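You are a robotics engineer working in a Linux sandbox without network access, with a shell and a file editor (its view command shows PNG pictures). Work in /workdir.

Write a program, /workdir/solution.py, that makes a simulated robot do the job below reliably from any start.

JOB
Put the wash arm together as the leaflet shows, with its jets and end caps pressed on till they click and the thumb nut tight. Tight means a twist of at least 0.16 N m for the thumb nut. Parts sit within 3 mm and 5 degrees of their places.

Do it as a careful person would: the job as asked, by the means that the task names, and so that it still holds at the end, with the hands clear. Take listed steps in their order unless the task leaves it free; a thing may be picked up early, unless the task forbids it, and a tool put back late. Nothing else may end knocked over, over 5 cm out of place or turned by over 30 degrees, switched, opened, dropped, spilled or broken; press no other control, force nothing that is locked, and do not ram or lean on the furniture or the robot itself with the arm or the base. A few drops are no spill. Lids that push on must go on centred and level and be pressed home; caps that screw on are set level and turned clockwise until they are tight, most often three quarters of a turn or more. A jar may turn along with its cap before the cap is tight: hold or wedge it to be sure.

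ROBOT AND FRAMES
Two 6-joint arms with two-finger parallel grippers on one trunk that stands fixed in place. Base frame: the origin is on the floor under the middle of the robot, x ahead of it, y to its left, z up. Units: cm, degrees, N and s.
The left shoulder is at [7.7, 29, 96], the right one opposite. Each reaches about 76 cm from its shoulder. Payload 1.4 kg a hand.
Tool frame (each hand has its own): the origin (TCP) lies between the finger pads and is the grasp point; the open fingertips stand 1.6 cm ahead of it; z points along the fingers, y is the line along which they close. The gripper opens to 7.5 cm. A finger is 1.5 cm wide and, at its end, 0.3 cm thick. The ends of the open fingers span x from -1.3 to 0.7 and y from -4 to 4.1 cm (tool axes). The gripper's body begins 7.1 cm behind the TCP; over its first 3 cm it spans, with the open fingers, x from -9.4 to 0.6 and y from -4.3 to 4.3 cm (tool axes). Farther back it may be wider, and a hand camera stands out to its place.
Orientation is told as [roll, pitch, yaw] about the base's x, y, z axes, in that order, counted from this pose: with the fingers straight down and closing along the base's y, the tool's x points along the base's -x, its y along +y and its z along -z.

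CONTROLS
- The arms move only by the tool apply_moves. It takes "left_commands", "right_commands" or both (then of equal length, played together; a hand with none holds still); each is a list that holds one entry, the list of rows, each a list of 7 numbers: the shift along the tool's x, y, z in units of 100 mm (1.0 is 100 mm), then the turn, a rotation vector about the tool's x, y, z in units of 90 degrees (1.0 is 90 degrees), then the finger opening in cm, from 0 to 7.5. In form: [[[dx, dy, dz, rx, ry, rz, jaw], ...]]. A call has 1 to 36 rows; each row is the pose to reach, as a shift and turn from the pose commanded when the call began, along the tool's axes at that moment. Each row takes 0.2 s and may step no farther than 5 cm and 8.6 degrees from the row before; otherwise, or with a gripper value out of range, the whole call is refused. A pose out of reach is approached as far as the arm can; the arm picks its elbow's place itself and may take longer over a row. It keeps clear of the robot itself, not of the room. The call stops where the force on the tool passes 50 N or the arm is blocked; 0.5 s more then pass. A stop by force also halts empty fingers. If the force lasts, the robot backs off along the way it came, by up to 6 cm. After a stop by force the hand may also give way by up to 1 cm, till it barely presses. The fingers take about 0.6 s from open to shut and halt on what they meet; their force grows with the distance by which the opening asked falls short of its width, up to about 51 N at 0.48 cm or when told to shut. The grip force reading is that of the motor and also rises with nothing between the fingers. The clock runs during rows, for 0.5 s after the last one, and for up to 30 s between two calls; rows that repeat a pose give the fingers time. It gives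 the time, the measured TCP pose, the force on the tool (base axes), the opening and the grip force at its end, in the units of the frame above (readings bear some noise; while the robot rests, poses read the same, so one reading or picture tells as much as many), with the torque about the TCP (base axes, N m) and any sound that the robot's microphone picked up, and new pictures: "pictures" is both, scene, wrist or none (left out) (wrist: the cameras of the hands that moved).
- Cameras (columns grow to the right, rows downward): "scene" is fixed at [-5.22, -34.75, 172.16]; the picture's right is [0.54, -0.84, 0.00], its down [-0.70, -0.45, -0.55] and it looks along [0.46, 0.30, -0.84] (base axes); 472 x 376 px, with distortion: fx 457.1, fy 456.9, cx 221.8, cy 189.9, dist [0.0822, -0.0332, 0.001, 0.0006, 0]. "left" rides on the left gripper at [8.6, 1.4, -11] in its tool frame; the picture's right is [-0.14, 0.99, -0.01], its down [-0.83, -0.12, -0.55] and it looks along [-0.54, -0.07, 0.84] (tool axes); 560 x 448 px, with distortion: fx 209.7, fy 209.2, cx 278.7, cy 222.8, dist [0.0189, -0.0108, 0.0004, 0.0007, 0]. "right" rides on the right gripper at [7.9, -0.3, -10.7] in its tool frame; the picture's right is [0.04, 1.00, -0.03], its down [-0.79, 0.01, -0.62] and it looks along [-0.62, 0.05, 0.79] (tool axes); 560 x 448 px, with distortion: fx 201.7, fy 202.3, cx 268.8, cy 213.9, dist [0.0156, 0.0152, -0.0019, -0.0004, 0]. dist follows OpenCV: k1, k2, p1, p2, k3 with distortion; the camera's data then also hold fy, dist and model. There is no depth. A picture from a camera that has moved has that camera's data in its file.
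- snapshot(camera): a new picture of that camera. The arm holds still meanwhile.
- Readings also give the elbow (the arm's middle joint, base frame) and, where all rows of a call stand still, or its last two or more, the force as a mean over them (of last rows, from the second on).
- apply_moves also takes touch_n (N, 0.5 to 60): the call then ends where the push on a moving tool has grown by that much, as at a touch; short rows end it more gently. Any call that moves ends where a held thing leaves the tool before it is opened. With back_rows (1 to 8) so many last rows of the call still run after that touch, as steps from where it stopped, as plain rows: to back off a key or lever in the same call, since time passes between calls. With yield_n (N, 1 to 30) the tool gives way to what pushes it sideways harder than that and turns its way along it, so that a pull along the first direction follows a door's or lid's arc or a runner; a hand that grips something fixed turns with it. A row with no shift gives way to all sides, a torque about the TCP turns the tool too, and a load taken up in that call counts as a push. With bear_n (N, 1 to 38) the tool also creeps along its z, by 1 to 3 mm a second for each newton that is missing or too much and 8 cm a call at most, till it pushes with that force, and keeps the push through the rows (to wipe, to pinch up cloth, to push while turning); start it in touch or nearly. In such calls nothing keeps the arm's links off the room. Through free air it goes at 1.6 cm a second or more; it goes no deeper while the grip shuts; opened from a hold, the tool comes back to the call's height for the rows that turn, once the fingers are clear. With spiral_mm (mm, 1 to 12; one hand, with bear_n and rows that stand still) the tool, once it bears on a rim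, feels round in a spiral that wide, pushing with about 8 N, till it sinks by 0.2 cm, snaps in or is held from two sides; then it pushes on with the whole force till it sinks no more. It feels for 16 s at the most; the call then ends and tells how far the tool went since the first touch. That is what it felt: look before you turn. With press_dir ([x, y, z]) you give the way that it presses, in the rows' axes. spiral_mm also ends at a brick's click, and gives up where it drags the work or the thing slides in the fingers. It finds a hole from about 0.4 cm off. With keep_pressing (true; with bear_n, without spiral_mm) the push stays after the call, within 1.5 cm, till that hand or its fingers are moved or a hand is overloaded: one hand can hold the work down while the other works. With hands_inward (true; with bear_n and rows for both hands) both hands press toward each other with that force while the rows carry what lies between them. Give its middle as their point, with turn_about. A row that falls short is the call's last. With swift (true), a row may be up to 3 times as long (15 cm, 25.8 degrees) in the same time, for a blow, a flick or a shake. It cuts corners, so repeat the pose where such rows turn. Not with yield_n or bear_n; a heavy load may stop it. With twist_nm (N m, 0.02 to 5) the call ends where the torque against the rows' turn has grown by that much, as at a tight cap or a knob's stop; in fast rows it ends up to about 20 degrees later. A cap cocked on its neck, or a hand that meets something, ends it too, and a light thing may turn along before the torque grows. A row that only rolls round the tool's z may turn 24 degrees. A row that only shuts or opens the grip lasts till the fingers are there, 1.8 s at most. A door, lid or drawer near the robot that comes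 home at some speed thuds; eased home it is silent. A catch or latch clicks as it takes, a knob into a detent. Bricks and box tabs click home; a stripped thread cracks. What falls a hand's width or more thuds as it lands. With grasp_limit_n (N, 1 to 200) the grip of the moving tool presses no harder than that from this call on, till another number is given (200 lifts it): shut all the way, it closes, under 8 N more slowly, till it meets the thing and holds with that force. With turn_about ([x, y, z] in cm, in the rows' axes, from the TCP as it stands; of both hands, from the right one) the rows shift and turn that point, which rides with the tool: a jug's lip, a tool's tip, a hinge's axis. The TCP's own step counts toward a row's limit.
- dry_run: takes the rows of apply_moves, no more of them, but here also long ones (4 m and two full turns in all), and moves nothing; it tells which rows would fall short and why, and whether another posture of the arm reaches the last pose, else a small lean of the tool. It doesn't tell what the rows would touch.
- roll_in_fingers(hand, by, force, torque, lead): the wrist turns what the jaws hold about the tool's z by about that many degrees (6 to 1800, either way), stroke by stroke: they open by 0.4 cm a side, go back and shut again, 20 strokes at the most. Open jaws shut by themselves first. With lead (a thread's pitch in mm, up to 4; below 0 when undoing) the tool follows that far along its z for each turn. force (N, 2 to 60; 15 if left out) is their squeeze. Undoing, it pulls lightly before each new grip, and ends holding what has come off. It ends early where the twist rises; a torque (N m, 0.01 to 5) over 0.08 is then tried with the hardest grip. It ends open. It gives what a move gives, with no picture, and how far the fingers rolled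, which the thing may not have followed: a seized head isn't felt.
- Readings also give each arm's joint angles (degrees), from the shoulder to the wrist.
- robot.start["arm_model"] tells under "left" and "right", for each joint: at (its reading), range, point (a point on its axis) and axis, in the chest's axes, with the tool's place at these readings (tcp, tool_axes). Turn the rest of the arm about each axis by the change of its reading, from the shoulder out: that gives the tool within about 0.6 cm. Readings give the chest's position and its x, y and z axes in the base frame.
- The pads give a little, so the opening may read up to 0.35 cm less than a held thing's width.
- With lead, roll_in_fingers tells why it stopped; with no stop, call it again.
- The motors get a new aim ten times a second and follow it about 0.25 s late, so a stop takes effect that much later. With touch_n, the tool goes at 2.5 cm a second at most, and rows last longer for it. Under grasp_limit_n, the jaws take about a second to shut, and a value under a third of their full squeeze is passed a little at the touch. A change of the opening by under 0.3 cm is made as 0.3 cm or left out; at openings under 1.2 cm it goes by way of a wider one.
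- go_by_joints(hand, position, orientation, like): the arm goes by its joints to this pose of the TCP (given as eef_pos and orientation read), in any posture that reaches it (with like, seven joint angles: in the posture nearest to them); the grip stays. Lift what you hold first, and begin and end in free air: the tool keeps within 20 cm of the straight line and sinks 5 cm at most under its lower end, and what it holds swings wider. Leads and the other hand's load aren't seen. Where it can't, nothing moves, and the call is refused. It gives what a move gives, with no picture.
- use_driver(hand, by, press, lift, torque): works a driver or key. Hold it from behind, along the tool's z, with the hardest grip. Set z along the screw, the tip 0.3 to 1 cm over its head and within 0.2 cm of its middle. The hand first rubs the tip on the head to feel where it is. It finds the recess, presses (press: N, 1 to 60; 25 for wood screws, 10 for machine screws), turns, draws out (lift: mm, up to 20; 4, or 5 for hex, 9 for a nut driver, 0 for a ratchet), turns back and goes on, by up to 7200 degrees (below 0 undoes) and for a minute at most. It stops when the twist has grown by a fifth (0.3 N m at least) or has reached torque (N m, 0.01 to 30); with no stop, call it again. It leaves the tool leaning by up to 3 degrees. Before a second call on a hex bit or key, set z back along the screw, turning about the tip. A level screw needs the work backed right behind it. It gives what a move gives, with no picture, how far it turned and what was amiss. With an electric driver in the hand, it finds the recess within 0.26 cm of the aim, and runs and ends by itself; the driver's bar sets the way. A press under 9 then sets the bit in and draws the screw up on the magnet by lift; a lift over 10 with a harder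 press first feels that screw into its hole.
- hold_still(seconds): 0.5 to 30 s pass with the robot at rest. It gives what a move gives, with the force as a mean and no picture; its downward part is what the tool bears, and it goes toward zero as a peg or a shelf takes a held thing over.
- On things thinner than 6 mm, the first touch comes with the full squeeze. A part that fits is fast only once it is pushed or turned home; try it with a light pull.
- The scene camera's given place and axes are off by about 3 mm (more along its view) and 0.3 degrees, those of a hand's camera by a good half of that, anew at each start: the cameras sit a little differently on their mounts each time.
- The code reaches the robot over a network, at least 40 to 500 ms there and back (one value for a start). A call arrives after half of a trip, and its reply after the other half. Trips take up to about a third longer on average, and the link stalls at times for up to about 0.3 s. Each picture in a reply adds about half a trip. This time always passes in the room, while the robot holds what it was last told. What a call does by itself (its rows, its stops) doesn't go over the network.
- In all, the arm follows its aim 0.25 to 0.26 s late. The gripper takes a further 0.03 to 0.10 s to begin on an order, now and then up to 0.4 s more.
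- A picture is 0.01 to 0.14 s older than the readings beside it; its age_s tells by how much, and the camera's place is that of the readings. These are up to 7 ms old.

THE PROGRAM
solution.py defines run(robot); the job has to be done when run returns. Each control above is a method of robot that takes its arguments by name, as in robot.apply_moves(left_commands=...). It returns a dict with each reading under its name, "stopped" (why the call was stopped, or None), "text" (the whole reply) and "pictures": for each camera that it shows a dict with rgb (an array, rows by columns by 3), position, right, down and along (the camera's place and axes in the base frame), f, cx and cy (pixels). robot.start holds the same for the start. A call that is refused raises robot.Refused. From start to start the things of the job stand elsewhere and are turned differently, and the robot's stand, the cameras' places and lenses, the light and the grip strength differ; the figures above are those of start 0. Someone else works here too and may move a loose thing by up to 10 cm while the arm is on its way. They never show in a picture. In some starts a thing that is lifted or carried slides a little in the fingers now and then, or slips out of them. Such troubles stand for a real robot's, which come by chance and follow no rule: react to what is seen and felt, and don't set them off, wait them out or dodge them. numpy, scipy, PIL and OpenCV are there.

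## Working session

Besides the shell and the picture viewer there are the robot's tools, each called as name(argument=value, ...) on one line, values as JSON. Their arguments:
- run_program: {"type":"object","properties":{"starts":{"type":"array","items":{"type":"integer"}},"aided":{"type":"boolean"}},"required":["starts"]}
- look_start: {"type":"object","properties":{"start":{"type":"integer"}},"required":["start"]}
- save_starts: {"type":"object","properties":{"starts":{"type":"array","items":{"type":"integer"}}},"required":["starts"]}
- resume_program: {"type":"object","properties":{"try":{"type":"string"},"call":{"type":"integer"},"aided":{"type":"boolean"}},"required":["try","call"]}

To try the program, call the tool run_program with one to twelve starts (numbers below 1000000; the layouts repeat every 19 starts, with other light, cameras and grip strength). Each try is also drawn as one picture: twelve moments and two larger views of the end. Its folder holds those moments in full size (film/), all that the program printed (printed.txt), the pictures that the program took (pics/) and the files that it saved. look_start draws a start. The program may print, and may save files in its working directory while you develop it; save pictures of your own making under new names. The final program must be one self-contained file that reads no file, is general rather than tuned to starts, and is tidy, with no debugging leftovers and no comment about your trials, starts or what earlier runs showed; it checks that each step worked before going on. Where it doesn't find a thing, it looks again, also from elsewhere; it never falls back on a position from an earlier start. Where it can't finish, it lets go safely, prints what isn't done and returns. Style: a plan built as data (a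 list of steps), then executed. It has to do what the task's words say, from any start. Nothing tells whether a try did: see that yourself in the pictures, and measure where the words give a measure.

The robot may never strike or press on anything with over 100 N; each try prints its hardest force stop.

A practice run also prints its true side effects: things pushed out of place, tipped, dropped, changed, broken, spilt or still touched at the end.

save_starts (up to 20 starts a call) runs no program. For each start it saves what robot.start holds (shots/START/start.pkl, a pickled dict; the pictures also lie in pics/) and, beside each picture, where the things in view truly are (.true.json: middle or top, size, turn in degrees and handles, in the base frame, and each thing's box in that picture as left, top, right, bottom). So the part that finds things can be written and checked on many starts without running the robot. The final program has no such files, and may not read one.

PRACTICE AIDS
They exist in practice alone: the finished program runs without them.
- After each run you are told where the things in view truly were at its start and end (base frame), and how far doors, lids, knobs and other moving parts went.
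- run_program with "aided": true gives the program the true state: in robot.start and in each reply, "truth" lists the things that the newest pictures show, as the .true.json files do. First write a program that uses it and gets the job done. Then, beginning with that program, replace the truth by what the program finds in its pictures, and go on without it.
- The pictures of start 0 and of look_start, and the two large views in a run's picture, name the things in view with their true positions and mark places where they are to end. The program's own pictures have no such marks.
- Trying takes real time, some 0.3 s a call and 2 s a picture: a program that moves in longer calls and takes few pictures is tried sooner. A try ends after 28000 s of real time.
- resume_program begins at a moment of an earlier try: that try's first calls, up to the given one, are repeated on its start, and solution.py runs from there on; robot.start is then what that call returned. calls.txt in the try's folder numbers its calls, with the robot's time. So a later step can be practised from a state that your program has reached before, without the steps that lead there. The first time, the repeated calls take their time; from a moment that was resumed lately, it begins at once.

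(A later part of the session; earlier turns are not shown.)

```bash
cd /workdir && wc src/*.py && cat src/1_head.py src/2_filter.py
```

```text
  155   689  5069 src/1_head.py
  126   630  5638 src/2_filter.py
  259  1679 13894 src/3_view.py
   91   589  4991 src/4_model.py
  343  1955 17480 src/5_world.py
  228  1358 11862 src/6_arm.py
   58   459  3227 src/7_plan.py
  586  3014 27904 src/8_job.py
 1846 10373 90065 total
"""Puts the wash arm together as its leaflet shows.

One Kalman filter holds the places of all things and the errors of both arms, and
every hand picture refines it. PLAN lists the leaflet's steps; each is carried out
and checked before the next. Lengths are in cm and angles in radians unless a name
says otherwise. The table frame is the base frame moved up to the table top.
"""
import itertools
from collections import Counter
from contextlib import suppress
from dataclasses import dataclass, field, replace

import cv2
import numpy as np
from scipy.spatial import cKDTree
from scipy.spatial.transform import Rotation

DEG = np.pi / 180
UP = np.array([0.0, 0.0, 1.0])


@dataclass(frozen=True)
class Shape:
    """A round thing at its nominal size, and the colour of its upper face."""
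    profile: tuple                  # (radius, height) from the foot up
    bore: float = 0.0               # radius of the hole seen from above
    flat: bool = False              # measured by its upper face, not by its outline
    hue: tuple = None               # middle and spread, in degrees
    grey: tuple = None              # least and greatest brightness against the table's

    @property
    def radius(self):
        return max(radius for radius, _ in self.profile)

    @property
    def height(self):
        return self.profile[-1][1]

    @property
    def centre(self):
        """The height of the point that pictures measure."""
        return self.height if self.flat else self.height / 2

    @property
    def steel(self):
        return not (self.hue or self.grey)


def drum(radius, height, bevel=0.05):
    return (radius - bevel, 0), (radius, bevel), (radius, height - bevel), (radius - bevel, height)


JET = ((0.75, 0), (0.8, 0.05), (0.8, 1.2), (0.5, 1.7))
SHAPES = {
    "wash jet": Shape(JET, hue=(222, 22)),
    "wide jet": Shape(JET, hue=(2, 24)),
    "end cap": Shape(drum(1.15, 1.5, 0.15), grey=(0, 0.65)),
    "bearing sleeve": Shape(drum(1.2, 2.0), 0.65, flat=True, grey=(0.6, 9)),
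    "rinse arm": Shape(drum(1.6, 1.5), 0.65, flat=True, grey=(0, 1)),
    "thrust ring": Shape(drum(1.25, 1.1), 0.65, hue=(128, 28)),
    "thumb nut": Shape(drum(1.5, 1.6), 0.42, flat=True, hue=(45, 18)),
    "nipple": Shape(drum(0.35, 0.8), 0.2, flat=True),
    "spigot": Shape(drum(0.65, 0.8), 0.4, flat=True),
    "nozzle": Shape(((0.42, 0), (0.17, 0.35))),
}

# The wash arm and the rinse arm at nominal size: places along them, and heights.
NIPPLES = (-12.6, -10.0, -7.4, -4.8, 4.8, 7.4, 10.0, 12.6)
SPIGOTS = (-15.6, 15.6)
NOZZLES = (-12.0, -8.4, -4.8, 4.8, 8.4, 12.0)
DECK, NIPPLE_TOP, HUB_TOP, SHAFT_TOP, SPINDLE_TOP = 1.8, 2.6, 2.4, 7.0, 8.6
NOZZLE_FOOT = 1.5
TUBE = 0.63, 0.35, NOZZLE_FOOT      # of the rinse arm: half width, bottom, top
PITCH = 0.125
TRAY_FLOOR = 0.4
FOOTPRINTS = {"wash arm": (15.6, 2.6), "rinse arm": (12.0, 1.2)}    # half length, half width
BODIES = {      # upright cylinders that stand for them: place along, top, radius
    "wash arm": [(at, DECK, 2.4 - abs(at) / 20) for at in range(-16, 17, 2)]
    + [(0, HUB_TOP, 2.8), (0, SPINDLE_TOP, 0.6)],
    "rinse arm": [(at, NOZZLE_FOOT, 0.8) for at in np.linspace(-12.4, 12.4, 25)],
}
ROWS = {
    "wash arm": [("nipple", at, DECK) for at in NIPPLES]
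    + [("spigot", at, DECK) for at in SPIGOTS],
    "rinse arm": [("rinse arm", 0.0, 0.0)] + [("nozzle", at, NOZZLE_FOOT) for at in NOZZLES],
}

# A finger in tool axes, from tip to root: z, least x, greatest x, thickness.
FINGER = np.array([[1.6, -0.5, 0.55, 0.25], [-1.4, -3.2, 0.7, 0.65],
                   [-5.4, -7.0, 0.7, 2.35], [-6.6, -8.0, 0.7, 2.35]])


class Trouble(Exception):
    """A step did not go as planned."""


class Halt(Trouble):
    """A move ended early."""


# ---------------------------------------------------------------- geometry

def turn(vector):
    return cv2.Rodrigues(np.asarray(vector, float))[0]


def turn_vector(matrix):
    return Rotation.from_matrix(matrix).as_rotvec()


def pose(rotation=np.eye(3), position=(0, 0, 0)):
    matrix = np.eye(4)
    matrix[:3, :3], matrix[:3, 3] = rotation, position
    return matrix


def inverse(matrix):
    return pose(matrix[:3, :3].T, -matrix[:3, 3] @ matrix[:3, :3])


def apply(matrix, points):
    return np.asarray(points) @ matrix[:3, :3].T + matrix[:3, 3]


def shifted(matrix, shift):
    return pose(matrix[:3, :3], matrix[:3, 3] + shift)


def difference(goal, start):
    """The shift and the turn, in fixed axes, that lead from one pose to another."""
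    return np.r_[goal[:3, 3] - start[:3, 3], turn_vector(goal[:3, :3] @ start[:3, :3].T)]


def direction(angle):
    return np.array([np.cos(angle), np.sin(angle), 0.0])


def bearing(vector):
    return np.arctan2(vector[1], vector[0])


def heading_of(tool):
    return bearing(tool[:3, 1]) - np.pi / 2


def wrap(angle, period=2 * np.pi):
    return (angle + period / 2) % period - period / 2


def length(vectors):
    return np.linalg.norm(vectors, axis=-1)


CIRCLE = np.array([direction(a) for a in np.arange(48) * np.pi / 24])
FINGERS_DOWN = np.diag([-1.0, 1.0, -1.0])
# ---------------------------------------------------------------- estimation

class Filter:
    """An extended Kalman filter over named blocks of numbers."""

    def __init__(self):
        self.mean, self.cov, self.slots = np.zeros(0), np.zeros((0, 0)), {}

    def __getitem__(self, key):
        return self.mean[self.slots[key]]

    def sigma(self, key):
        return np.sqrt(np.diag(self.cov)[self.slots[key]])

    def add(self, key, mean, sigma):
        """Starts a block, or starts it afresh."""
        if key in self.slots:
            self.drop(key)
        self.slots[key] = len(self.mean) + np.arange(len(sigma))
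        self.mean = np.r_[self.mean, mean + np.zeros(len(sigma))]
        self.cov = np.pad(self.cov, (0, len(sigma)))
        self.loosen(key, sigma)

    def drop(self, key):
        gone = self.slots.pop(key)
        self.mean = np.delete(self.mean, gone)
        self.cov = np.delete(np.delete(self.cov, gone, 0), gone, 1)
        self.slots = {k: slot - len(gone) * (slot > gone[0]) for k, slot in self.slots.items()}

    def loosen(self, key, sigma):
        self.cov[self.slots[key], self.slots[key]] += np.square(sigma)

    def shift(self, key, change, sigma):
        self.mean[self.slots[key]] += change
        self.loosen(key, sigma)

    def fade(self, key, kept, sigma):
        """Lets a block with a lasting spread of sigma forget all but a share of its value."""
        slot = self.slots[key]
        self.mean[slot] *= kept
        self.cov[slot] *= kept
        self.cov[:, slot] *= kept
        self.loosen(key, np.multiply(sigma, np.sqrt(1 - kept ** 2)))

    def linearise(self, function, keys):
        """The value and the Jacobian of a function that reads the given blocks."""
        value = np.ravel(function())
        jacobian = np.zeros((len(value), len(self.mean)))
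        for index in np.unique(np.concatenate([self.slots[key] for key in keys])):
            self.mean[index] += 1e-5
            jacobian[:, index] = (np.ravel(function()) - value) / 1e-5
            self.mean[index] -= 1e-5
        return value, jacobian

    def redefine(self, key, function, keys):
        value, jacobian = self.linearise(function, keys)
        change = np.eye(len(self.mean))
        change[self.slots[key]] = jacobian
        self.mean[self.slots[key]] = value
        self.cov = change @ self.cov @ change.T

    def observe(self, function, keys, measured, sigma):
        """Takes in rows of measurements, discounting wild ones; tells which rows fit."""
        measured = np.atleast_2d(measured)
        sigma = sigma + np.zeros(measured.shape)
        prior, doubt = self.mean.copy(), np.ones((len(measured), 1))
        for _ in range(4):
            value, jacobian = self.linearise(function, keys)
            surprise = measured.ravel() - value + jacobian @ (self.mean - prior)
            reach = self.cov @ jacobian.T
            for _ in range(6):
                weight = np.linalg.inv(jacobian @ reach + np.diag((sigma ** 2 * doubt).ravel()))
                step = reach @ weight @ surprise
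                rest = (surprise - jacobian @ step).reshape(measured.shape)
                misfit = length(rest / sigma)
                doubt = 1 + (misfit[:, None] / 2.5) ** 4
            self.mean = prior + step
            if np.abs((measured - np.reshape(function(), rest.shape) - rest) / sigma).max() < 0.3:
                break
        self.cov -= reach @ weight @ reach.T
        self.cov = (self.cov + self.cov.T) / 2
        return misfit < 3.5


def associate(pixels, cov, blobs, noise):
    """Pairs expected marks with blobs so that the pairs agree with each other.

    pixels and cov are the marks' expected places and joint covariance; blobs holds the
    candidates of each mark. Gives the pairing's score, and for each mark its likeliest
    place and how many pixels that may be off.
    """
    owner = np.repeat(np.arange(len(blobs)), [len(found) for found in blobs])
    spots, index = np.vstack(blobs), np.arange(len(blobs))
    noise = noise ** 2 + 0.002 * np.diag(cov).reshape(-1, 2).sum(1)

    def rate(mean, spread):
        own = spread.reshape(len(index), 2, -1, 2)[index, :, index] + noise[:, None, None] * np.eye(2)
        miss = spots - mean[owner]
        distance = np.einsum("ni,nij,nj->n", miss, np.linalg.inv(own)[owner], miss)
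        gain = 7 - distance / 2 - np.log(np.linalg.det(own))[owner] / 2
        return np.where(distance < 14, gain, -np.inf), own

    def grow(pick):
        mean, spread, free, total = pixels, cov, np.ones(len(owner), bool), 0.0
        gain, own = rate(mean, spread)
        picks = []
        while np.isfinite(gain[pick]):
            mark = owner[pick]
            total += gain[pick]
            picks.append(pick)
            link = spread[:, 2 * mark:2 * mark + 2]
            pull = link @ np.linalg.inv(own[mark])
            mean = mean + (pull @ (spots[pick] - mean[mark])).reshape(-1, 2)
            spread = spread - pull @ link.T
            free &= (owner != mark) & (length(spots - spots[pick]) > 2)
            gain, own = rate(mean, spread)
            gain[~free] = -np.inf
            pick = gain.argmax()
        rest = np.zeros(mean.shape)
        rest[owner[picks]] = (spots[picks] - mean[owner[picks]]) / 2
        return total, mean + rest, spread + np.diag(rest.ravel() ** 2)

    first, _ = rate(pixels, cov)
    tries = [grow(pick) for pick in np.argsort(-first)[:40] if np.isfinite(first[pick])]
    score, mean, spread = max(tries, key=lambda result: result[0], default=(0.0, pixels, cov))
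    return score, list(zip(mean, np.sqrt(np.diag(spread).reshape(-1, 2).max(1))))
```

```bash
cd /workdir && cat src/3_view.py src/4_model.py
```

```text
# ---------------------------------------------------------------- pictures

def sample(image, pixels):
    pixels = np.asarray(pixels, np.float32)
    values = cv2.remap(image, pixels.reshape(len(pixels), -1, 2), None, cv2.INTER_LINEAR,
                       borderMode=cv2.BORDER_REPLICATE)
    return values.reshape(pixels.shape[:-1] + image.shape[2:])


def blur(image, sigma):
    return cv2.GaussianBlur(image, (0, 0), sigma)


def hull(pixels):
    return cv2.convexHull(np.float32(pixels))[:, 0]


def contour(pixels, count):
    """Evenly spaced points round some pixels, and their outward normals."""
    ring = hull(pixels).astype(float)
    ring = np.vstack([ring, ring[:1]])
    run = np.r_[0, np.cumsum(length(np.diff(ring, axis=0)))]
    stops = np.linspace(0, run[-1], count, endpoint=False)
    points = np.c_[np.interp(stops, run, ring[:, 0]), np.interp(stops, run, ring[:, 1])]
    along = np.roll(points, -1, 0) - np.roll(points, 1, 0)
    return points, along[:, ::-1] * [1, -1] / (length(along)[:, None] + 1e-9)


def finger_corners(side, opening, sections):
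    return np.array([(x, side * (opening / 2 + 0.065 + y), z) for z, back, front, thickness in sections
                     for x in (back, front) for y in (0, thickness)])


class View:
    """One picture of a hand camera; pose is the camera's place in the table frame."""
    CELL = 0.2
    RANGE = 52.0

    def __init__(self, picture, mount, opening):
        self.focal = np.array([picture["f"], picture.get("fy", picture["f"])])
        self.middle = np.array([picture["cx"], picture["cy"]])
        self.distortion = np.array(picture.get("dist", np.zeros(5)), float)
        rgb = np.float32(picture["rgb"])
        self.size = np.array(rgb.shape[1::-1])
        self.pose = mount
        self.free = self.beside_gripper(opening)
        some = rgb[::4, ::4].reshape(-1, 3)
        some = some[some.max(1) <= max(250, np.percentile(some.max(1), 50))]
        white = np.median(some[some.min(1) >= np.percentile(some.min(1), 75)], axis=0)
        self.colour = rgb / np.maximum(white, 1)
        self.shade = np.log(self.colour.mean(2) + 0.1)

    def beside_gripper(self, opening):
        """A mask that is 1 where the gripper leaves the view free."""
        mask = np.ones(self.size[::-1], np.uint8)
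        solids = [list(itertools.product((-9.4, 0.7), (-4.5, 4.5), (-6.4, -10.5)))]
        for side, k in itertools.product((-1, 1), range(len(FINGER) - 1)):
            solids.append(finger_corners(side, opening, FINGER[k:k + 2]))
        for corners in solids:
            cv2.fillConvexPoly(mask, np.int32(hull(self.project(corners)).round()), 0)
        return np.float32(cv2.erode(mask, np.ones((5, 5)), borderValue=0))

    def project(self, points):
        local = (np.asarray(points, float) - self.pose[:3, 3]) @ self.pose[:3, :3]
        depth = np.maximum(local[..., 2], 0.5)
        x, y = local[..., 0] / depth, local[..., 1] / depth
        k1, k2, p1, p2, k3 = self.distortion
        r = np.minimum(x * x + y * y, 3.5)
        stretch = 1 + r * (k1 + r * (k2 + r * k3)) + np.clip(2 * (p1 * y + p2 * x), -0.1, 0.1)
        return np.stack([x * stretch + p2 * r, y * stretch + p1 * r], -1) * self.focal + self.middle

    def ground(self, pixels, height):
        """Where the rays through some pixels meet a level."""
        plain = (np.reshape(pixels, (-1, 1, 2)) - self.middle) / self.focal
        if not len(plain):
            return np.zeros((0, 3))
        plain = cv2.undistortPointsIter(plain, np.eye(3), self.distortion, None, None, (3, 30, 1e-8))
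        rays = np.c_[plain[:, 0], np.ones(len(plain))] @ self.pose[:3, :3].T
        return self.pose[:3, 3] + rays * (height - self.pose[2, 3]) / np.minimum(rays[:, 2:], -0.02)

    def distance(self, points):
        return length(points - self.pose[:3, 3])

    def steepness(self, points):
        return (self.pose[2, 3] - points[..., 2]) / self.distance(points)

    def sharpness(self, points):
        """Pixels to the cm at some points."""
        return self.focal[0] / self.distance(points)

    def plainness(self, kind, foot):
        """The size in pixels of the least detail that a shape is told by."""
        shape = SHAPES[kind]
        return ((shape.bore or 0.2) if shape.steel else shape.radius) * self.sharpness(foot) * self.steepness(foot)

    def shows(self, points):
        near = (self.distance(points) < self.RANGE) & (self.steepness(points) > 0.25)
        return near & (sample(self.free, self.project(points)) > 0.5)

    def blobs(self):
        """For each shape, the pixels at which something of its size and colour shows."""
        ahead = direction(bearing(np.cross(UP, self.pose[:3, 0])) + np.pi)
        depth, width = np.mgrid[-8:54:self.CELL, -48:48:self.CELL]
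        plane = (np.r_[self.pose[:2, 3], 1.8] + depth[..., None] * ahead
                 + width[..., None] * np.cross(UP, ahead))
        pixels = self.project(plane)
        valid = self.shows(plane)
        colour = sample(blur(self.colour, 0.7), pixels)
        shade = np.log(colour.mean(2) + 0.1)
        red, green, blue = cv2.split(colour / (colour.max(2, keepdims=True) + 0.1))
        _, saturation, value = cv2.split(cv2.cvtColor(colour + 0.03, cv2.COLOR_RGB2HSV))
        likeness = {
            "wash jet": np.maximum(blue - np.maximum(red, green), 0),
            "wide jet": np.maximum(red - np.maximum(green, blue), 0),
            "thrust ring": np.maximum(green - np.maximum(red, blue), 0),
            "thumb nut": np.maximum(np.minimum(red, green) - blue, 0),
            "end cap": np.clip(1.3 - 3 * saturation, 0, 1) * np.clip(2.6 - 3.5 * value, 0, 1),
            "nozzle": shade,
        }
        found = {}
        for kind, shape in SHAPES.items():
            radius = shape.radius if kind in likeness else shape.bore
            sigma = max(0.8 * radius, 0.28) / self.CELL
            smooth = blur(likeness.get(kind, -shade), sigma)
            xx, xy, yy = (cv2.Sobel(smooth, -1, 2 - k, k) / 4 for k in range(3))
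            peak = -((xx + yy) / 2 + np.hypot((xx - yy) / 2, xy)) * sigma ** 2
            top = (peak == cv2.dilate(peak, np.ones((7, 7)))) & (peak > 0.015) & valid
            found[kind] = pixels[top][np.argsort(-peak[top])[:80 if shape.steel else 14]]
        return found

    def roughness(self, spot):
        """A cost that is near 0 where the table looks bare all round a spot."""
        disc = spot + CIRCLE[:, None] * np.linspace(0, 3, 13)[:, None]
        colour = np.log(sample(blur(self.colour, 1.2), self.project(disc)) + 0.1)
        steps = np.abs(colour[:, 2:] - colour[:, :-2]).max((1, 2))
        return np.percentile(steps, 85) / 0.02 + 10 * (1 - self.shows(disc).mean())

    def tube(self, hub, scale):
        """The angle of the rinse arm's dark tube round the foot of its hub, or None if it doesn't show."""
        half_width, bottom, top = TUBE
        angles = np.arange(0, 180, 0.25) * DEG
        along = np.array([direction(angle) for angle in angles])
        line = hub + scale * np.multiply.outer(np.r_[-12.5:-3:0.5, 3.5:13:0.5], along)
        steps = []
        for across in np.cross(UP, along), np.cross(along, UP):
            facing = across @ (self.pose[:3, 3] - hub) > half_width
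            edge = line + scale * (half_width * across + np.where(facing, bottom, top)[:, None] * UP)
            inner, outer = (sample(self.shade, self.project(edge + aside * across)) for aside in (-0.25, 0.25))
            steps.append(np.clip((outer - inner) / 0.4, 0, 1) * self.shows(edge))
        score = np.convolve(np.tile(np.min(steps, 0).sum(0), 2), np.hanning(15) / 7, "same")
        return angles[score.argmax() % len(angles)] if score.max() > 12 else None

    def fingertip(self, side, opening):
        """The pixel of a finger's foremost inner corner, or None; pose has to be the mount's."""
        corners = finger_corners(side, opening, FINGER[:2])
        points, normals = contour(self.project(corners), 120)
        tip = self.project(corners[2])
        used = length(points - tip) < 14
        move, _, quality = self.fit_edges(points[used], normals[used], np.ones(used.sum(), bool), 8, 100)
        return tip + move if quality > 0.75 else None

    def silhouette(self, kind, foot, scale):
        rings = [CIRCLE * radius + UP * height for radius, height in SHAPES[kind].profile]
        return self.project(foot + scale * np.vstack(rings))

    def measure(self, kind, foot, scale, seed, free=None, search=2.0, least=0.63, sure=False):
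        """Fits a shape's edges near the seed pixel; gives its pixel, or None if it isn't there."""
        shape = SHAPES[kind]
        free = self.free if free is None else free
        shift = seed - self.project(foot + UP * shape.centre * scale)

        def ring(radius):
            return self.project(foot + scale * (UP * shape.height + CIRCLE * radius))

        outer = ring(shape.radius - 0.03) if shape.flat else self.silhouette(kind, foot, scale)
        curves = [contour(outer, 40)] + [contour(ring(shape.bore), 24) for _ in range(shape.bore > 0)]
        points, normals = (np.vstack(part) for part in zip(*curves))
        hollow = np.arange(len(points)) >= 40
        radius = length(curves[0][0] - curves[0][0].mean(0)).mean()
        if shape.steel and shape.bore:
            points, normals, hollow, search = points[hollow], normals[hollow], hollow[hollow], search + radius
        shown = sample(free, points + shift) > 0.5
        if shown.mean() < (0.8 if shape.steel else 0.35):
            return None
        move, growth, quality = self.fit_edges(points[shown] + shift, normals[shown], hollow[shown],
                                               search + 0.2 * radius)
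        if quality < least or np.abs(growth).max() > 0.8 + 0.1 * radius:
            return None
        if shape.steel or sure:
            return seed + move

        def tint(radius):
            pixels = ring(radius) + shift + move
            pixels = pixels[sample(free, pixels) >= sample(free, pixels).max()]
            median = np.median(sample(self.colour, pixels), axis=0) + np.float32(0.03)
            return cv2.cvtColor(median[None, None], cv2.COLOR_RGB2HSV)[0, 0]

        hue, saturation, value = tint((max(shape.bore, 0.5) + shape.profile[-1][0]) / 2)
        holed = tint(0.2)[2] < 0.75 * value
        if shape.hue:
            right = abs(wrap(hue - shape.hue[0], 360)) < shape.hue[1] and saturation > 0.2
        else:
            right = saturation < 0.3 and shape.grey[0] < value < shape.grey[1] and holed == (shape.bore > 0)
        return seed + move if right else None

    def fit_edges(self, points, normals, hollow, search, firmness=3.0):
        """Shifts curves onto the picture's edges; the hollow points have to be darker inside.

        Gives the shift, how much outline and hole had to swell, and how well the edges agree.
        """
        def step(middles, half):
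            inner, outer = (sample(self.colour, middles + side * normals) for side in (-half, half))
            darker = np.log((outer.sum(-1) + 0.3) / (inner.sum(-1) + 0.3))
            return np.where(hollow, np.maximum(darker, 0), length(outer - inner) / (0.4 + 0.1 * (outer + inner).sum(-1)))

        ticks = np.linspace(-search, search, 2 * int(np.clip(1.5 * search, 4, 14)) + 1)
        shifts = np.stack(np.meshgrid(ticks, ticks), -1).reshape(-1, 2)
        score = np.sqrt(step(points + shifts[:, None], 1.0)).mean(1)
        fit = np.r_[shifts[np.argmax(score * (1 - 0.1 * (length(shifts) / search) ** 2))], 0, 0]
        slopes = np.c_[normals, ~hollow, hollow]
        tolerance = 0.5 + 0.01 * np.ptp(points, axis=0).max()
        for reach in (2.5, 1.8, 1.8):
            ticks = np.arange(-reach - 0.5, reach + 0.6, 0.25)[:, None]
            swell = (slopes[:, 2:] @ fit[2:] + ticks)[..., None]
            edges = step(points + fit[:2] + normals * swell, 0.75)
            peak = np.argmax(edges * np.exp(-0.5 * (ticks / reach) ** 2), axis=0)
            contrast = edges[peak, np.arange(len(peak))]
            crest = np.maximum(edges - 0.6 * contrast, 1e-9) * (np.abs(ticks - ticks[peak, 0]) < 1.6)
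            offset = (crest * ticks).sum(0) / crest.sum(0)
            weight = np.minimum(contrast / 0.07, 1) / (1 + (offset / tolerance) ** 2)
            stiffness = np.array([0, 0, firmness, firmness])
            fit += np.linalg.solve(slopes.T * weight @ slopes + np.diag(stiffness + 0.1),
                                   slopes.T * weight @ offset - stiffness * fit)
        return fit[:2], fit[2:], weight.mean()


def find_rows(points, stations, slack):
    """The likeliest (middle, angle) of a row of marks at the stations, among some points."""
    stations = np.sort(stations)
    first, second = np.triu_indices(len(points), 1)
    span = length(points[second] - points[first])
    guesses = []
    for a, b in itertools.combinations(stations, 2):
        near = np.abs(span / (b - a) - 1) < slack
        if b - a < 0.3 * np.ptp(stations) or not near.any():
            continue
        start, step = points[first[near]], (points[second] - points[first])[near] / (b - a)
        places = np.r_[stations, (stations[1:] + stations[:-1]) / 2, 0]
        for bend in np.linspace(-1, 1, 5) * slack / 50:
            along = places - a + bend * (places - a) * (places - b)
            spots = start[:, None] + step[:, None] * along[:, None]
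            hit = np.exp(-(cKDTree(points).query(spots)[0] / 0.45) ** 2)
            score = hit[:, :len(stations)].sum(1) - hit[:, len(stations):-1].sum(1)
            guesses += [(score[k], spots[k, -1], bearing(step[k])) for k in np.argsort(-score)[:3]]
    rows = []
    for score, middle, angle in sorted(guesses, key=lambda guess: -guess[0]):
        if score > 0.62 * len(stations) and all(length(middle - other) > 1.5 for other, _ in rows):
            rows.append((middle, angle))
    return rows[:3]
# ---------------------------------------------------------------- the arms' geometry

class Linkage:
    """One arm's kinematics, both as its motors read them and as they truly are."""
    JOINTS = [0, 1, 3, 4, 5, 6]
    LEVER = 23.5    # from the wrist to the tool
    ERRORS = {      # mean and spread
        "offsets": (0, np.radians([0.25, 0.7, 0.6, 3.2, 1.6, 1.8])),
        "sag": (np.radians([-0.65, 0, -0.7, 0]), np.radians([0.6, 0.2, 0.8, 0.3])),
        "base": ([0, 0, 0, 0.2 * DEG, -0.85 * DEG], [0.3, 0.3, 0.3, 0.3 * DEG, 0.55 * DEG]),
        "field": (0, [0.09] * 3 + [0.08 * DEG] * 3),        # changes smoothly with the posture
        "play": (0, [0.18 * DEG]),                          # slack of the first joint
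        "mount": (0, [0.2] * 3 + [0.2 * DEG] * 3),          # of the camera
    }

    def __init__(self, side, start, state):
        model, chest = start["arm_model"][side], np.array(start["chest position"])
        self.side, self.state = side, state
        self.zero = np.radians(model["at"])[self.JOINTS]
        self.limits = np.radians(model["range"])[self.JOINTS]
        self.pivots = np.array(model["point"])[self.JOINTS] + chest
        self.axes = np.array(model["axis"])[self.JOINTS]
        self.axes /= length(self.axes)[:, None]
        axes = Rotation.from_matrix(np.transpose(model["tool_axes"])).as_matrix()
        self.home = pose(axes, model["tcp"] + chest)
        self.base = self.pivots[0] * [1, 1, 0]
        self.keys = [(side, name) for name in self.ERRORS] + ["table"]
        self.memo = None, None
        self.forget()

    def forget(self):
        for name, (mean, sigma) in self.ERRORS.items():
            self.state.add((self.side, name), mean, sigma)

    def moved(self, change):
        """Lets the errors that depend on the posture change with a move of the joints."""
        for name, way in ("field", length(change) / 0.8), ("play", abs(change[0]) / 0.02):
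            self.state.fade((self.side, name), np.exp(-0.01 - way), self.ERRORS[name][1])

    def forward(self, joints):
        """The pose that the motors read at these joint angles, and its Jacobian."""
        chain, axes, pivots = np.eye(4), [], []
        for axis, pivot, angle in zip(self.axes, self.pivots, joints - self.zero):
            axes.append(chain[:3, :3] @ axis)
            pivots.append(apply(chain, pivot))
            rotation = turn(axis * angle)
            chain = chain @ pose(rotation, pivot - rotation @ pivot)
        chain = chain @ self.home
        return chain, np.hstack([np.cross(axes, chain[:3, 3] - pivots), axes]).T

    def true(self, joints):
        """The tool's true pose in the table frame, and its Jacobian."""
        blocks = [self.state[key] for key in self.keys]
        inputs = np.concatenate([joints] + blocks).tobytes()
        if inputs != self.memo[0]:
            offsets, sag, base, field_error, play, _, table = blocks
            sags = sag * self.forward(joints)[1][2, 1:5] / 40
            # The readings make up for the wrist's offsets where the tool is straight ahead.
            tool, jacobian = self.forward(joints + offsets + np.r_[play + 0.3 * offsets[4], sags, 0])
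            shift, tilt = base[:3] + [self.LEVER * offsets[3], 0, -table[0]], turn(np.r_[base[3:], 0])
            tool = pose(tilt, shift + self.pivots[0] - tilt @ self.pivots[0]) @ tool
            tool = pose(turn(field_error[3:]) @ tool[:3, :3], tool[:3, 3] + field_error[:3])
            self.memo = inputs, (tool, jacobian)
        return self.memo[1]

    def bend(self, joints):
        """The elbow's angle, as read or as it truly is, whichever is straighter."""
        straight, reach = 14 * DEG, 51.6
        farther = max(self.LEVER * self.state[self.side, "offsets"][3] * np.cos(joints[0]), 0)
        return min(straight + 2 * np.arccos(min(np.cos((joints[2] - straight) / 2) + farther / reach, 1)), joints[2])

    def solve(self, goal, joints):
        """Joint angles near the given ones that bring the tool to a pose, or None."""
        for _ in range(20):
            tool, jacobian = self.true(joints)
            error = difference(goal, tool)
            if np.abs(error).max() < 1e-4:
                return joints
            step = np.linalg.solve(jacobian, error)
            joints = joints + step * min(1, 0.3 / np.abs(step).max())
        return None

    def read(self, reply):
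        """The tool's pose as a reply gives it, and the joint angles that agree with it."""
        rotation = Rotation.from_euler("xyz", reply[f"{self.side}_orientation"], degrees=True)
        tool = pose(rotation.as_matrix() @ FINGERS_DOWN, reply[f"{self.side}_eef_pos"])
        joints = np.radians(reply[f"{self.side}_joint angles"])[self.JOINTS]
        rough, jacobian = self.forward(joints)
        weight = np.repeat([0.05 ** 2, 1.0], 3)
        normal = jacobian.T * weight @ jacobian + np.eye(6)
        return tool, joints + np.linalg.solve(normal, jacobian.T * weight @ difference(tool, rough))
```

```bash
cd /workdir && cat src/5_world.py
```

```text
# ---------------------------------------------------------------- the things on the table

@dataclass(eq=False)
class Thing:
    """A rigid thing; the filter holds its foot's x, y, z and its angle under this key."""
    name: str
    marks: list                     # (shape, place along the thing, height)
    holder: object = None           # the arm that carries it, or the wash arm that it sits on
    grip: np.ndarray = None         # from the table frame at the grasp to tool axes
    level: float = None             # the height of what it stands on, once that is sure
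    trust: float = 0.0
    seen: list = field(default_factory=list)    # its marks found in the last picture
    missed: list = field(default_factory=list)  # those that should have been found

    @property
    def in_sight(self):
        return len(self.seen) >= max(3, 2 * len(self.missed))


class World:
    """All that is known of the table and the things on it."""

    def __init__(self, start):
        self.state, self.things = Filter(), []
        self.sought = set(SHAPES)       # the kinds of parts that are still needed
        self.falls = []                 # where parts have gone missing
        self.usual_table = start["chest position"][2] - 22
        self.forget()

    def forget(self):
        """Keeps only what the wash arm carries, and where it was last."""
        for thing in self.loose():
            self.remove(thing)
        self.state.add("table", self.usual_table, [2.0])
        self.state.add("scale", 1, [0.05])
        self.found, self.surprised = False, False

    @property
    def scale(self):
        return self.state["scale"][0]

    @property
    def wash_arm(self):
        return next((thing for thing in self.things if thing.name == "wash arm"), None)

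    def mounted(self, name):
        return next(thing for thing in self.things if thing.name == name and thing.holder is self.wash_arm)

    def loose(self, name=None):
        return [thing for thing in self.things
                if thing.holder is None and thing.name != "wash arm" and name in (None, thing.name)]

    def frame(self, thing):
        """The frame in which the filter holds a thing."""
        if thing.holder is None:
            return np.eye(4)
        if isinstance(thing.holder, Thing):
            block = self.state[thing.holder]
            return pose(turn(UP * block[3]), block[:3])
        return thing.holder.tool() @ thing.grip

    def angle(self, thing):
        return bearing(self.frame(thing)[:3, :3] @ direction(self.state[thing][3]))

    def point(self, thing, along=0.0, height=0.0):
        """A point of a thing, given at the thing's nominal size, in the table frame."""
        block = self.state[thing]
        point = block[:3] + self.scale * (direction(block[3]) * along + UP * height)
        return point if thing.holder is None else apply(self.frame(thing), point)

    def centre(self, thing, mark):
        kind, along, height = mark
        return self.point(thing, along, height + SHAPES[kind].centre)

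    def add(self, name, foot, angle=0.0, marks=None):
        thing = Thing(name, list(marks or ROWS.get(name, [(name, 0.0, 0.0)])))
        self.things.append(thing)
        self.guess(thing, foot, angle)
        return thing

    def guess(self, thing, foot, angle):
        height, spread = (0.0, 0.0) if thing.name == "wash arm" else (0.8 * TRAY_FLOOR, 0.2)
        self.state.add(thing, np.r_[foot[:2], height, angle], [3, 3, spread, 0.2])
        thing.level = None

    def remove(self, thing):
        self.things.remove(thing)
        self.state.drop(thing)

    def attach(self, thing, arm):
        """From now on the thing rides with an arm's tool."""
        grip = inverse(arm.tool())

        def carried():
            frame, block = inverse(arm.tool() @ grip), self.state[thing]
            return np.r_[apply(frame, block[:3]), block[3] + frame[1, 0]]

        self.state.redefine(thing, carried, arm.links.keys + [thing])
        thing.holder, thing.grip, arm.load = arm, grip, thing

    def detach(self, thing):
        self.state.redefine(thing, lambda: np.r_[self.point(thing), self.angle(thing)],
                            thing.holder.links.keys + [thing])
        thing.holder.load = thing.holder = None

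    def lose(self, thing):
        """Gives up a part that has left the fingers or its place, and notes where to look for it."""
        self.falls.append(self.point(thing))
        if thing.holder:
            self.detach(thing)
        self.remove(thing)

    def fit(self, thing, along, height):
        """From now on a held part belongs to the wash arm."""
        self.detach(thing)
        if thing.name in ("rinse arm", "thumb nut"):
            angle = self.angle(thing) - self.angle(self.wash_arm)
            self.state.add(thing, [0, 0, height * self.scale, angle], [0.04, 0.04, 0.1, 2 * DEG])
            thing.holder, thing.marks = self.wash_arm, [] if thing.name in ROWS else thing.marks
            return
        self.remove(thing)
        if along:
            self.mark((thing.name, along, height))

    def mark(self, mark):
        """Notes what now shows at a place along the wash arm."""
        self.wash_arm.marks = [other for other in self.wash_arm.marks if other[1] != mark[1]] + [mark]

    def carrying(self, thing, foot, heading):
        """The tool pose at a heading that holds a thing upright with its foot at a point."""
        at_grasp = inverse(thing.grip)
        spin = turn(UP * (heading - heading_of(at_grasp)))
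        return pose(spin, foot - spin @ self.state[thing][:3]) @ at_grasp

    def look(self, arm, picture):
        """Takes in a picture of an arm's camera."""
        view = View(picture, arm.mount(), arm.width)
        if arm.load is None and arm.width > 2.5 and arm.pad()[2] > 4.5:
            self.sight_fingers(arm, view)
        view.pose = arm.tool() @ arm.mount()
        if arm.load:
            self.follow_slip(arm, view)
        blobs = view.blobs()
        for thing in self.things:
            thing.seen, thing.missed = [], []
        marks = self.expected(view, self.things if self.found else self.loose(), 0.8)
        score, seeds = self.match(arm, view, blobs, marks)
        if self.found:
            firm = self.state.cov.copy()
            self.state.loosen(self.wash_arm, [1.2, 1.2, 0, 4 * DEG])
            pushed_score, pushed_seeds = self.match(arm, view, blobs, marks)
            self.state.cov, seeds = (self.state.cov, pushed_seeds) if pushed_score > score + 5 else (firm, seeds)
        self.take_in(arm, view, marks, seeds)
        if self.found and len(self.wash_arm.missed) > max(len(self.wash_arm.seen), 2):
            self.surprised = True
        self.weed(view)
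        self.find_bars(arm, view, blobs)
        self.find_parts(arm, view, blobs)
        self.settle_levels()
        return view

    def sight_fingers(self, arm, view):
        """Learns from the open fingertips how the camera sits on the hand."""
        tips = {side: view.fingertip(side, arm.width) for side in (-1, 1)}
        tips = {side: pixel for side, pixel in tips.items() if pixel is not None}

        def pixels():
            view.pose = arm.mount()
            return view.project([finger_corners(side, arm.width, FINGER)[2] for side in tips])

        if len(tips) == 2:
            self.state.observe(pixels, [(arm.side, "mount")], list(tips.values()), 0.6)

    def follow_slip(self, arm, view):
        """Moves a held thing to where it shows, if it has slid in the fingers."""
        thing, mark = arm.load, arm.load.marks[0]
        seed = view.project(self.centre(thing, mark))
        pixel = view.measure(mark[0], self.point(thing), self.scale, seed, search=8, least=0.72, sure=True)
        if pixel is not None and length(pixel - seed) > 1.2:
            self.state.loosen(thing, [0.08, 0.08, 0.4, 0.03])
            self.state.observe(*self.predictor(arm, view, [(thing, mark)]), pixel, 0.7)

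    def expected(self, view, things, plainness=0.0):
        marks = [(thing, mark, self.centre(thing, mark)) for thing in things for mark in thing.marks]
        return [(thing, mark) for thing, mark, centre in marks
                if view.plainness(mark[0], centre) > plainness and view.shows(centre + CIRCLE[::12] * 0.2).any()]

    def predictor(self, arm, view, marks):
        """A function that gives the marks' pixels, and the blocks that it reads."""
        def pixels():
            view.pose = arm.tool() @ arm.mount()
            return view.project([self.centre(thing, mark) for thing, mark in marks])

        things = [thing for thing, _ in marks]
        return pixels, arm.links.keys + ["scale"] + things + [t.holder for t in things if isinstance(t.holder, Thing)]

    def match(self, arm, view, blobs, marks):
        if not marks:
            return 0.0, []
        pixels, jacobian = self.state.linearise(*self.predictor(arm, view, marks))
        noise = [0.6 + 0.15 * view.sharpness(self.centre(*pair)) for pair in marks]
        candidates = [blobs[mark[0]][:0 if thing is arm.load else None] for thing, mark in marks]
        return associate(pixels.reshape(-1, 2), jacobian @ self.state.cov @ jacobian.T, candidates, np.array(noise))

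    def take_in(self, arm, view, marks, seeds):
        """Measures marks near their seed pixels, the nearest first, and updates the filter."""
        free, found = view.free.copy(), []
        ranges = [view.distance(self.centre(*pair)) for pair in marks]
        for index in np.argsort(ranges):
            (thing, mark), (seed, slack) = marks[index], seeds[index]
            kind, foot = mark[0], self.point(thing, *mark[1:])
            known = thing is arm.load or (thing.trust > 1.2 and ranges[index] < 22)
            search = 2 + (0 if SHAPES[kind].steel else min(1.5 * slack, 5))
            pixel = view.measure(kind, foot, self.scale, seed, free, search, sure=known)
            outline = view.silhouette(kind, foot, self.scale) + seed - view.project(self.centre(thing, mark))
            clear = sample(free, outline).mean()
            faint = SHAPES[kind].steel and view.plainness(kind, foot) < 1.3
            if pixel is not None:
                sigma = (0.2 + 0.01 * ranges[index]) * (3 - 2 * clear) + 0.2 * faint * view.sharpness(foot)
                found.append((marks[index], pixel, [sigma]))
            elif clear > 0.8:
                thing.missed.append(mark)
            if not SHAPES[kind].steel and (pixel is not None or thing.holder):
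                edge = np.int32(hull(outline).round())
                cv2.polylines(cv2.fillConvexPoly(free, edge, 0), [edge], True, 0, 3)
        if found:
            pairs, pixels, sigmas = zip(*found)
            fits = self.state.observe(*self.predictor(arm, view, pairs), pixels, np.array(sigmas))
            for (thing, mark), fit in zip(pairs, fits):
                (thing.seen if fit else thing.missed).append(mark)
        view.pose = arm.tool() @ arm.mount()

    def weed(self, view):
        """Drops the loose things that don't show where they should, or where another shows."""
        for thing in self.loose():
            foot = self.point(thing)
            if thing.seen or thing.missed:
                weight = min(2, 30 / view.distance(foot)) ** 2
                thing.trust = min(thing.trust + (1 if len(thing.seen) > len(thing.missed) else -0.7) * weight, 8)
            doubled = any(other.seen and other.trust > thing.trust * bool(thing.seen) and self.gap(other, foot) < 0.3
                          for other in self.loose() if thing.name not in ROWS)
            if thing.trust < 0 or doubled:
                self.remove(thing)

    def find_row(self, arm, view, blobs, name, marks, last_angle):
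        """Searches a whole picture for the wash arm or the rinse arm; gives its middle and angle."""
        heights = {kind: height + SHAPES[kind].centre for kind, _, height in marks}
        points = np.vstack([view.ground(blobs[kind], height) for kind, height in heights.items()])
        rows = []
        for middle, angle in find_rows(points, sorted({along for _, along, _ in marks}), 0.2):
            angle = last_angle + wrap(angle - last_angle, np.pi)
            trial = self.add(name, middle, angle, marks)
            pairs = self.expected(view, [trial])
            score, seeds = self.match(arm, view, blobs, pairs)
            count = sum(view.measure(mark[0], self.point(trial, *mark[1:]), self.scale, seed) is not None
                        for (_, mark), (seed, _) in zip(pairs, seeds))
            self.remove(trial)
            if count >= 0.8 * len(marks):
                rows.append((score, middle, angle))
        return max(rows, key=lambda row: row[0])[1:] if rows else None

    def find_bars(self, arm, view, blobs):
        """Finds the wash arm and the rinse arm where they are unknown or have been moved."""
        for name in ["wash arm"] + ["rinse arm"] * ("rinse arm" in self.sought):
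            thing = next((thing for thing in self.things if thing.name == name), None)
            if thing and (thing.holder or len(thing.seen) > 2 * len(thing.missed)):
                continue
            last = (thing.marks, self.angle(thing)) if thing else (ROWS[name], np.pi / 2)
            row = self.find_row(arm, view, blobs, name, *last)
            if row is None:
                continue
            if thing is None:
                thing = self.add(name, *row)
            elif thing is self.wash_arm and not self.found or len(thing.missed) > 1:
                self.guess(thing, *row)
            elif length((row[0] - self.point(thing))[:2]) > 2.0:
                self.guess(thing, *row)
                self.surprised = True
            else:
                continue
            self.found |= thing is self.wash_arm
            thing.trust, thing.seen, thing.missed = 3, [], []
            marks = self.expected(view, [thing])
            self.take_in(arm, view, marks, self.match(arm, view, blobs, marks)[1])
            for other in self.loose():
                if other is not thing and self.gap(thing, self.point(other)) < 0:
                    self.remove(other)

    def find_parts(self, arm, view, blobs):
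        """Adds the small parts that a picture shows where none was known."""
        marks, seeds = [], []
        for kind, shape in SHAPES.items():
            if shape.steel or kind in ROWS or kind not in self.sought:
                continue
            for seed, centre in zip(blobs[kind], view.ground(blobs[kind], TRAY_FLOOR + shape.centre)):
                foot = centre - UP * shape.centre
                near = [t for t in self.things if t.holder is None and self.gap(t, foot) < 0.8 * shape.radius]
                if view.distance(foot) > 45 or any(t.name in ROWS or not t.missed for t in near):
                    continue
                pixel = view.measure(kind, foot, self.scale, seed, least=0.75)
                if pixel is not None and not self.explained(view, pixel, marks):
                    for thing in near:
                        self.remove(thing)
                    thing = self.add(kind, view.ground(pixel, TRAY_FLOOR + shape.centre)[0])
                    thing.trust = min(2, 30 / view.distance(foot)) ** 2 / 2
                    marks.append((thing, thing.marks[0]))
                    seeds.append((pixel, 0))
        self.take_in(arm, view, marks, seeds)

    def explained(self, view, pixel, new_marks):
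        """Whether a pixel lies on a mark that is accounted for."""
        marks = new_marks + [(thing, mark) for thing in self.things
                             for mark in (thing.marks if thing.holder or thing.name in ROWS else thing.seen)]
        outlines = (view.silhouette(mark[0], self.point(thing, *mark[1:]), self.scale) for thing, mark in marks)
        return any(cv2.pointPolygonTest(hull(outline), tuple(pixel), True) > -1 for outline in outlines)

    def gap(self, thing, point):
        """The level distance from a thing's edge to a point."""
        half, radius = FOOTPRINTS.get(thing.name) or (0.0, SHAPES[thing.name].radius)
        offset, axis = (point - self.point(thing)) * [1, 1, 0], direction(self.angle(thing))
        along = np.clip(offset @ axis, -half * self.scale, half * self.scale)
        return length(offset - np.multiply.outer(along, axis)) - radius * self.scale

    def settle_levels(self):
        """Sets loose things on the tray's floor or on the table once it is sure which."""
        for thing in self.loose():
            if thing.level is None:
                height, sigma = self.state[thing][2], self.state.sigma(thing)[2]
                odds = TRAY_FLOOR * (height - TRAY_FLOOR / 2) / sigma ** 2
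                if abs(odds) > 7:
                    thing.level = TRAY_FLOOR * (odds > 0)
                    self.state.observe(lambda: self.state[thing][2], [thing], thing.level, 0.02)

    def posts(self, without=None):
        """All that stands on the table, as rows of x, y, top and radius of upright cylinders."""
        rows = [[0, 0, 0, 0]]
        for thing in self.things:
            if thing is without or thing.holder not in (None, self.wash_arm):
                continue
            posts = [(along, height + SHAPES[kind].height, SHAPES[kind].radius) for kind, along, height in thing.marks]
            rows += [np.r_[self.point(thing, along, top), radius * self.scale]
                     for along, top, radius in posts + BODIES.get(thing.name, [])]
        return np.array(rows)
```

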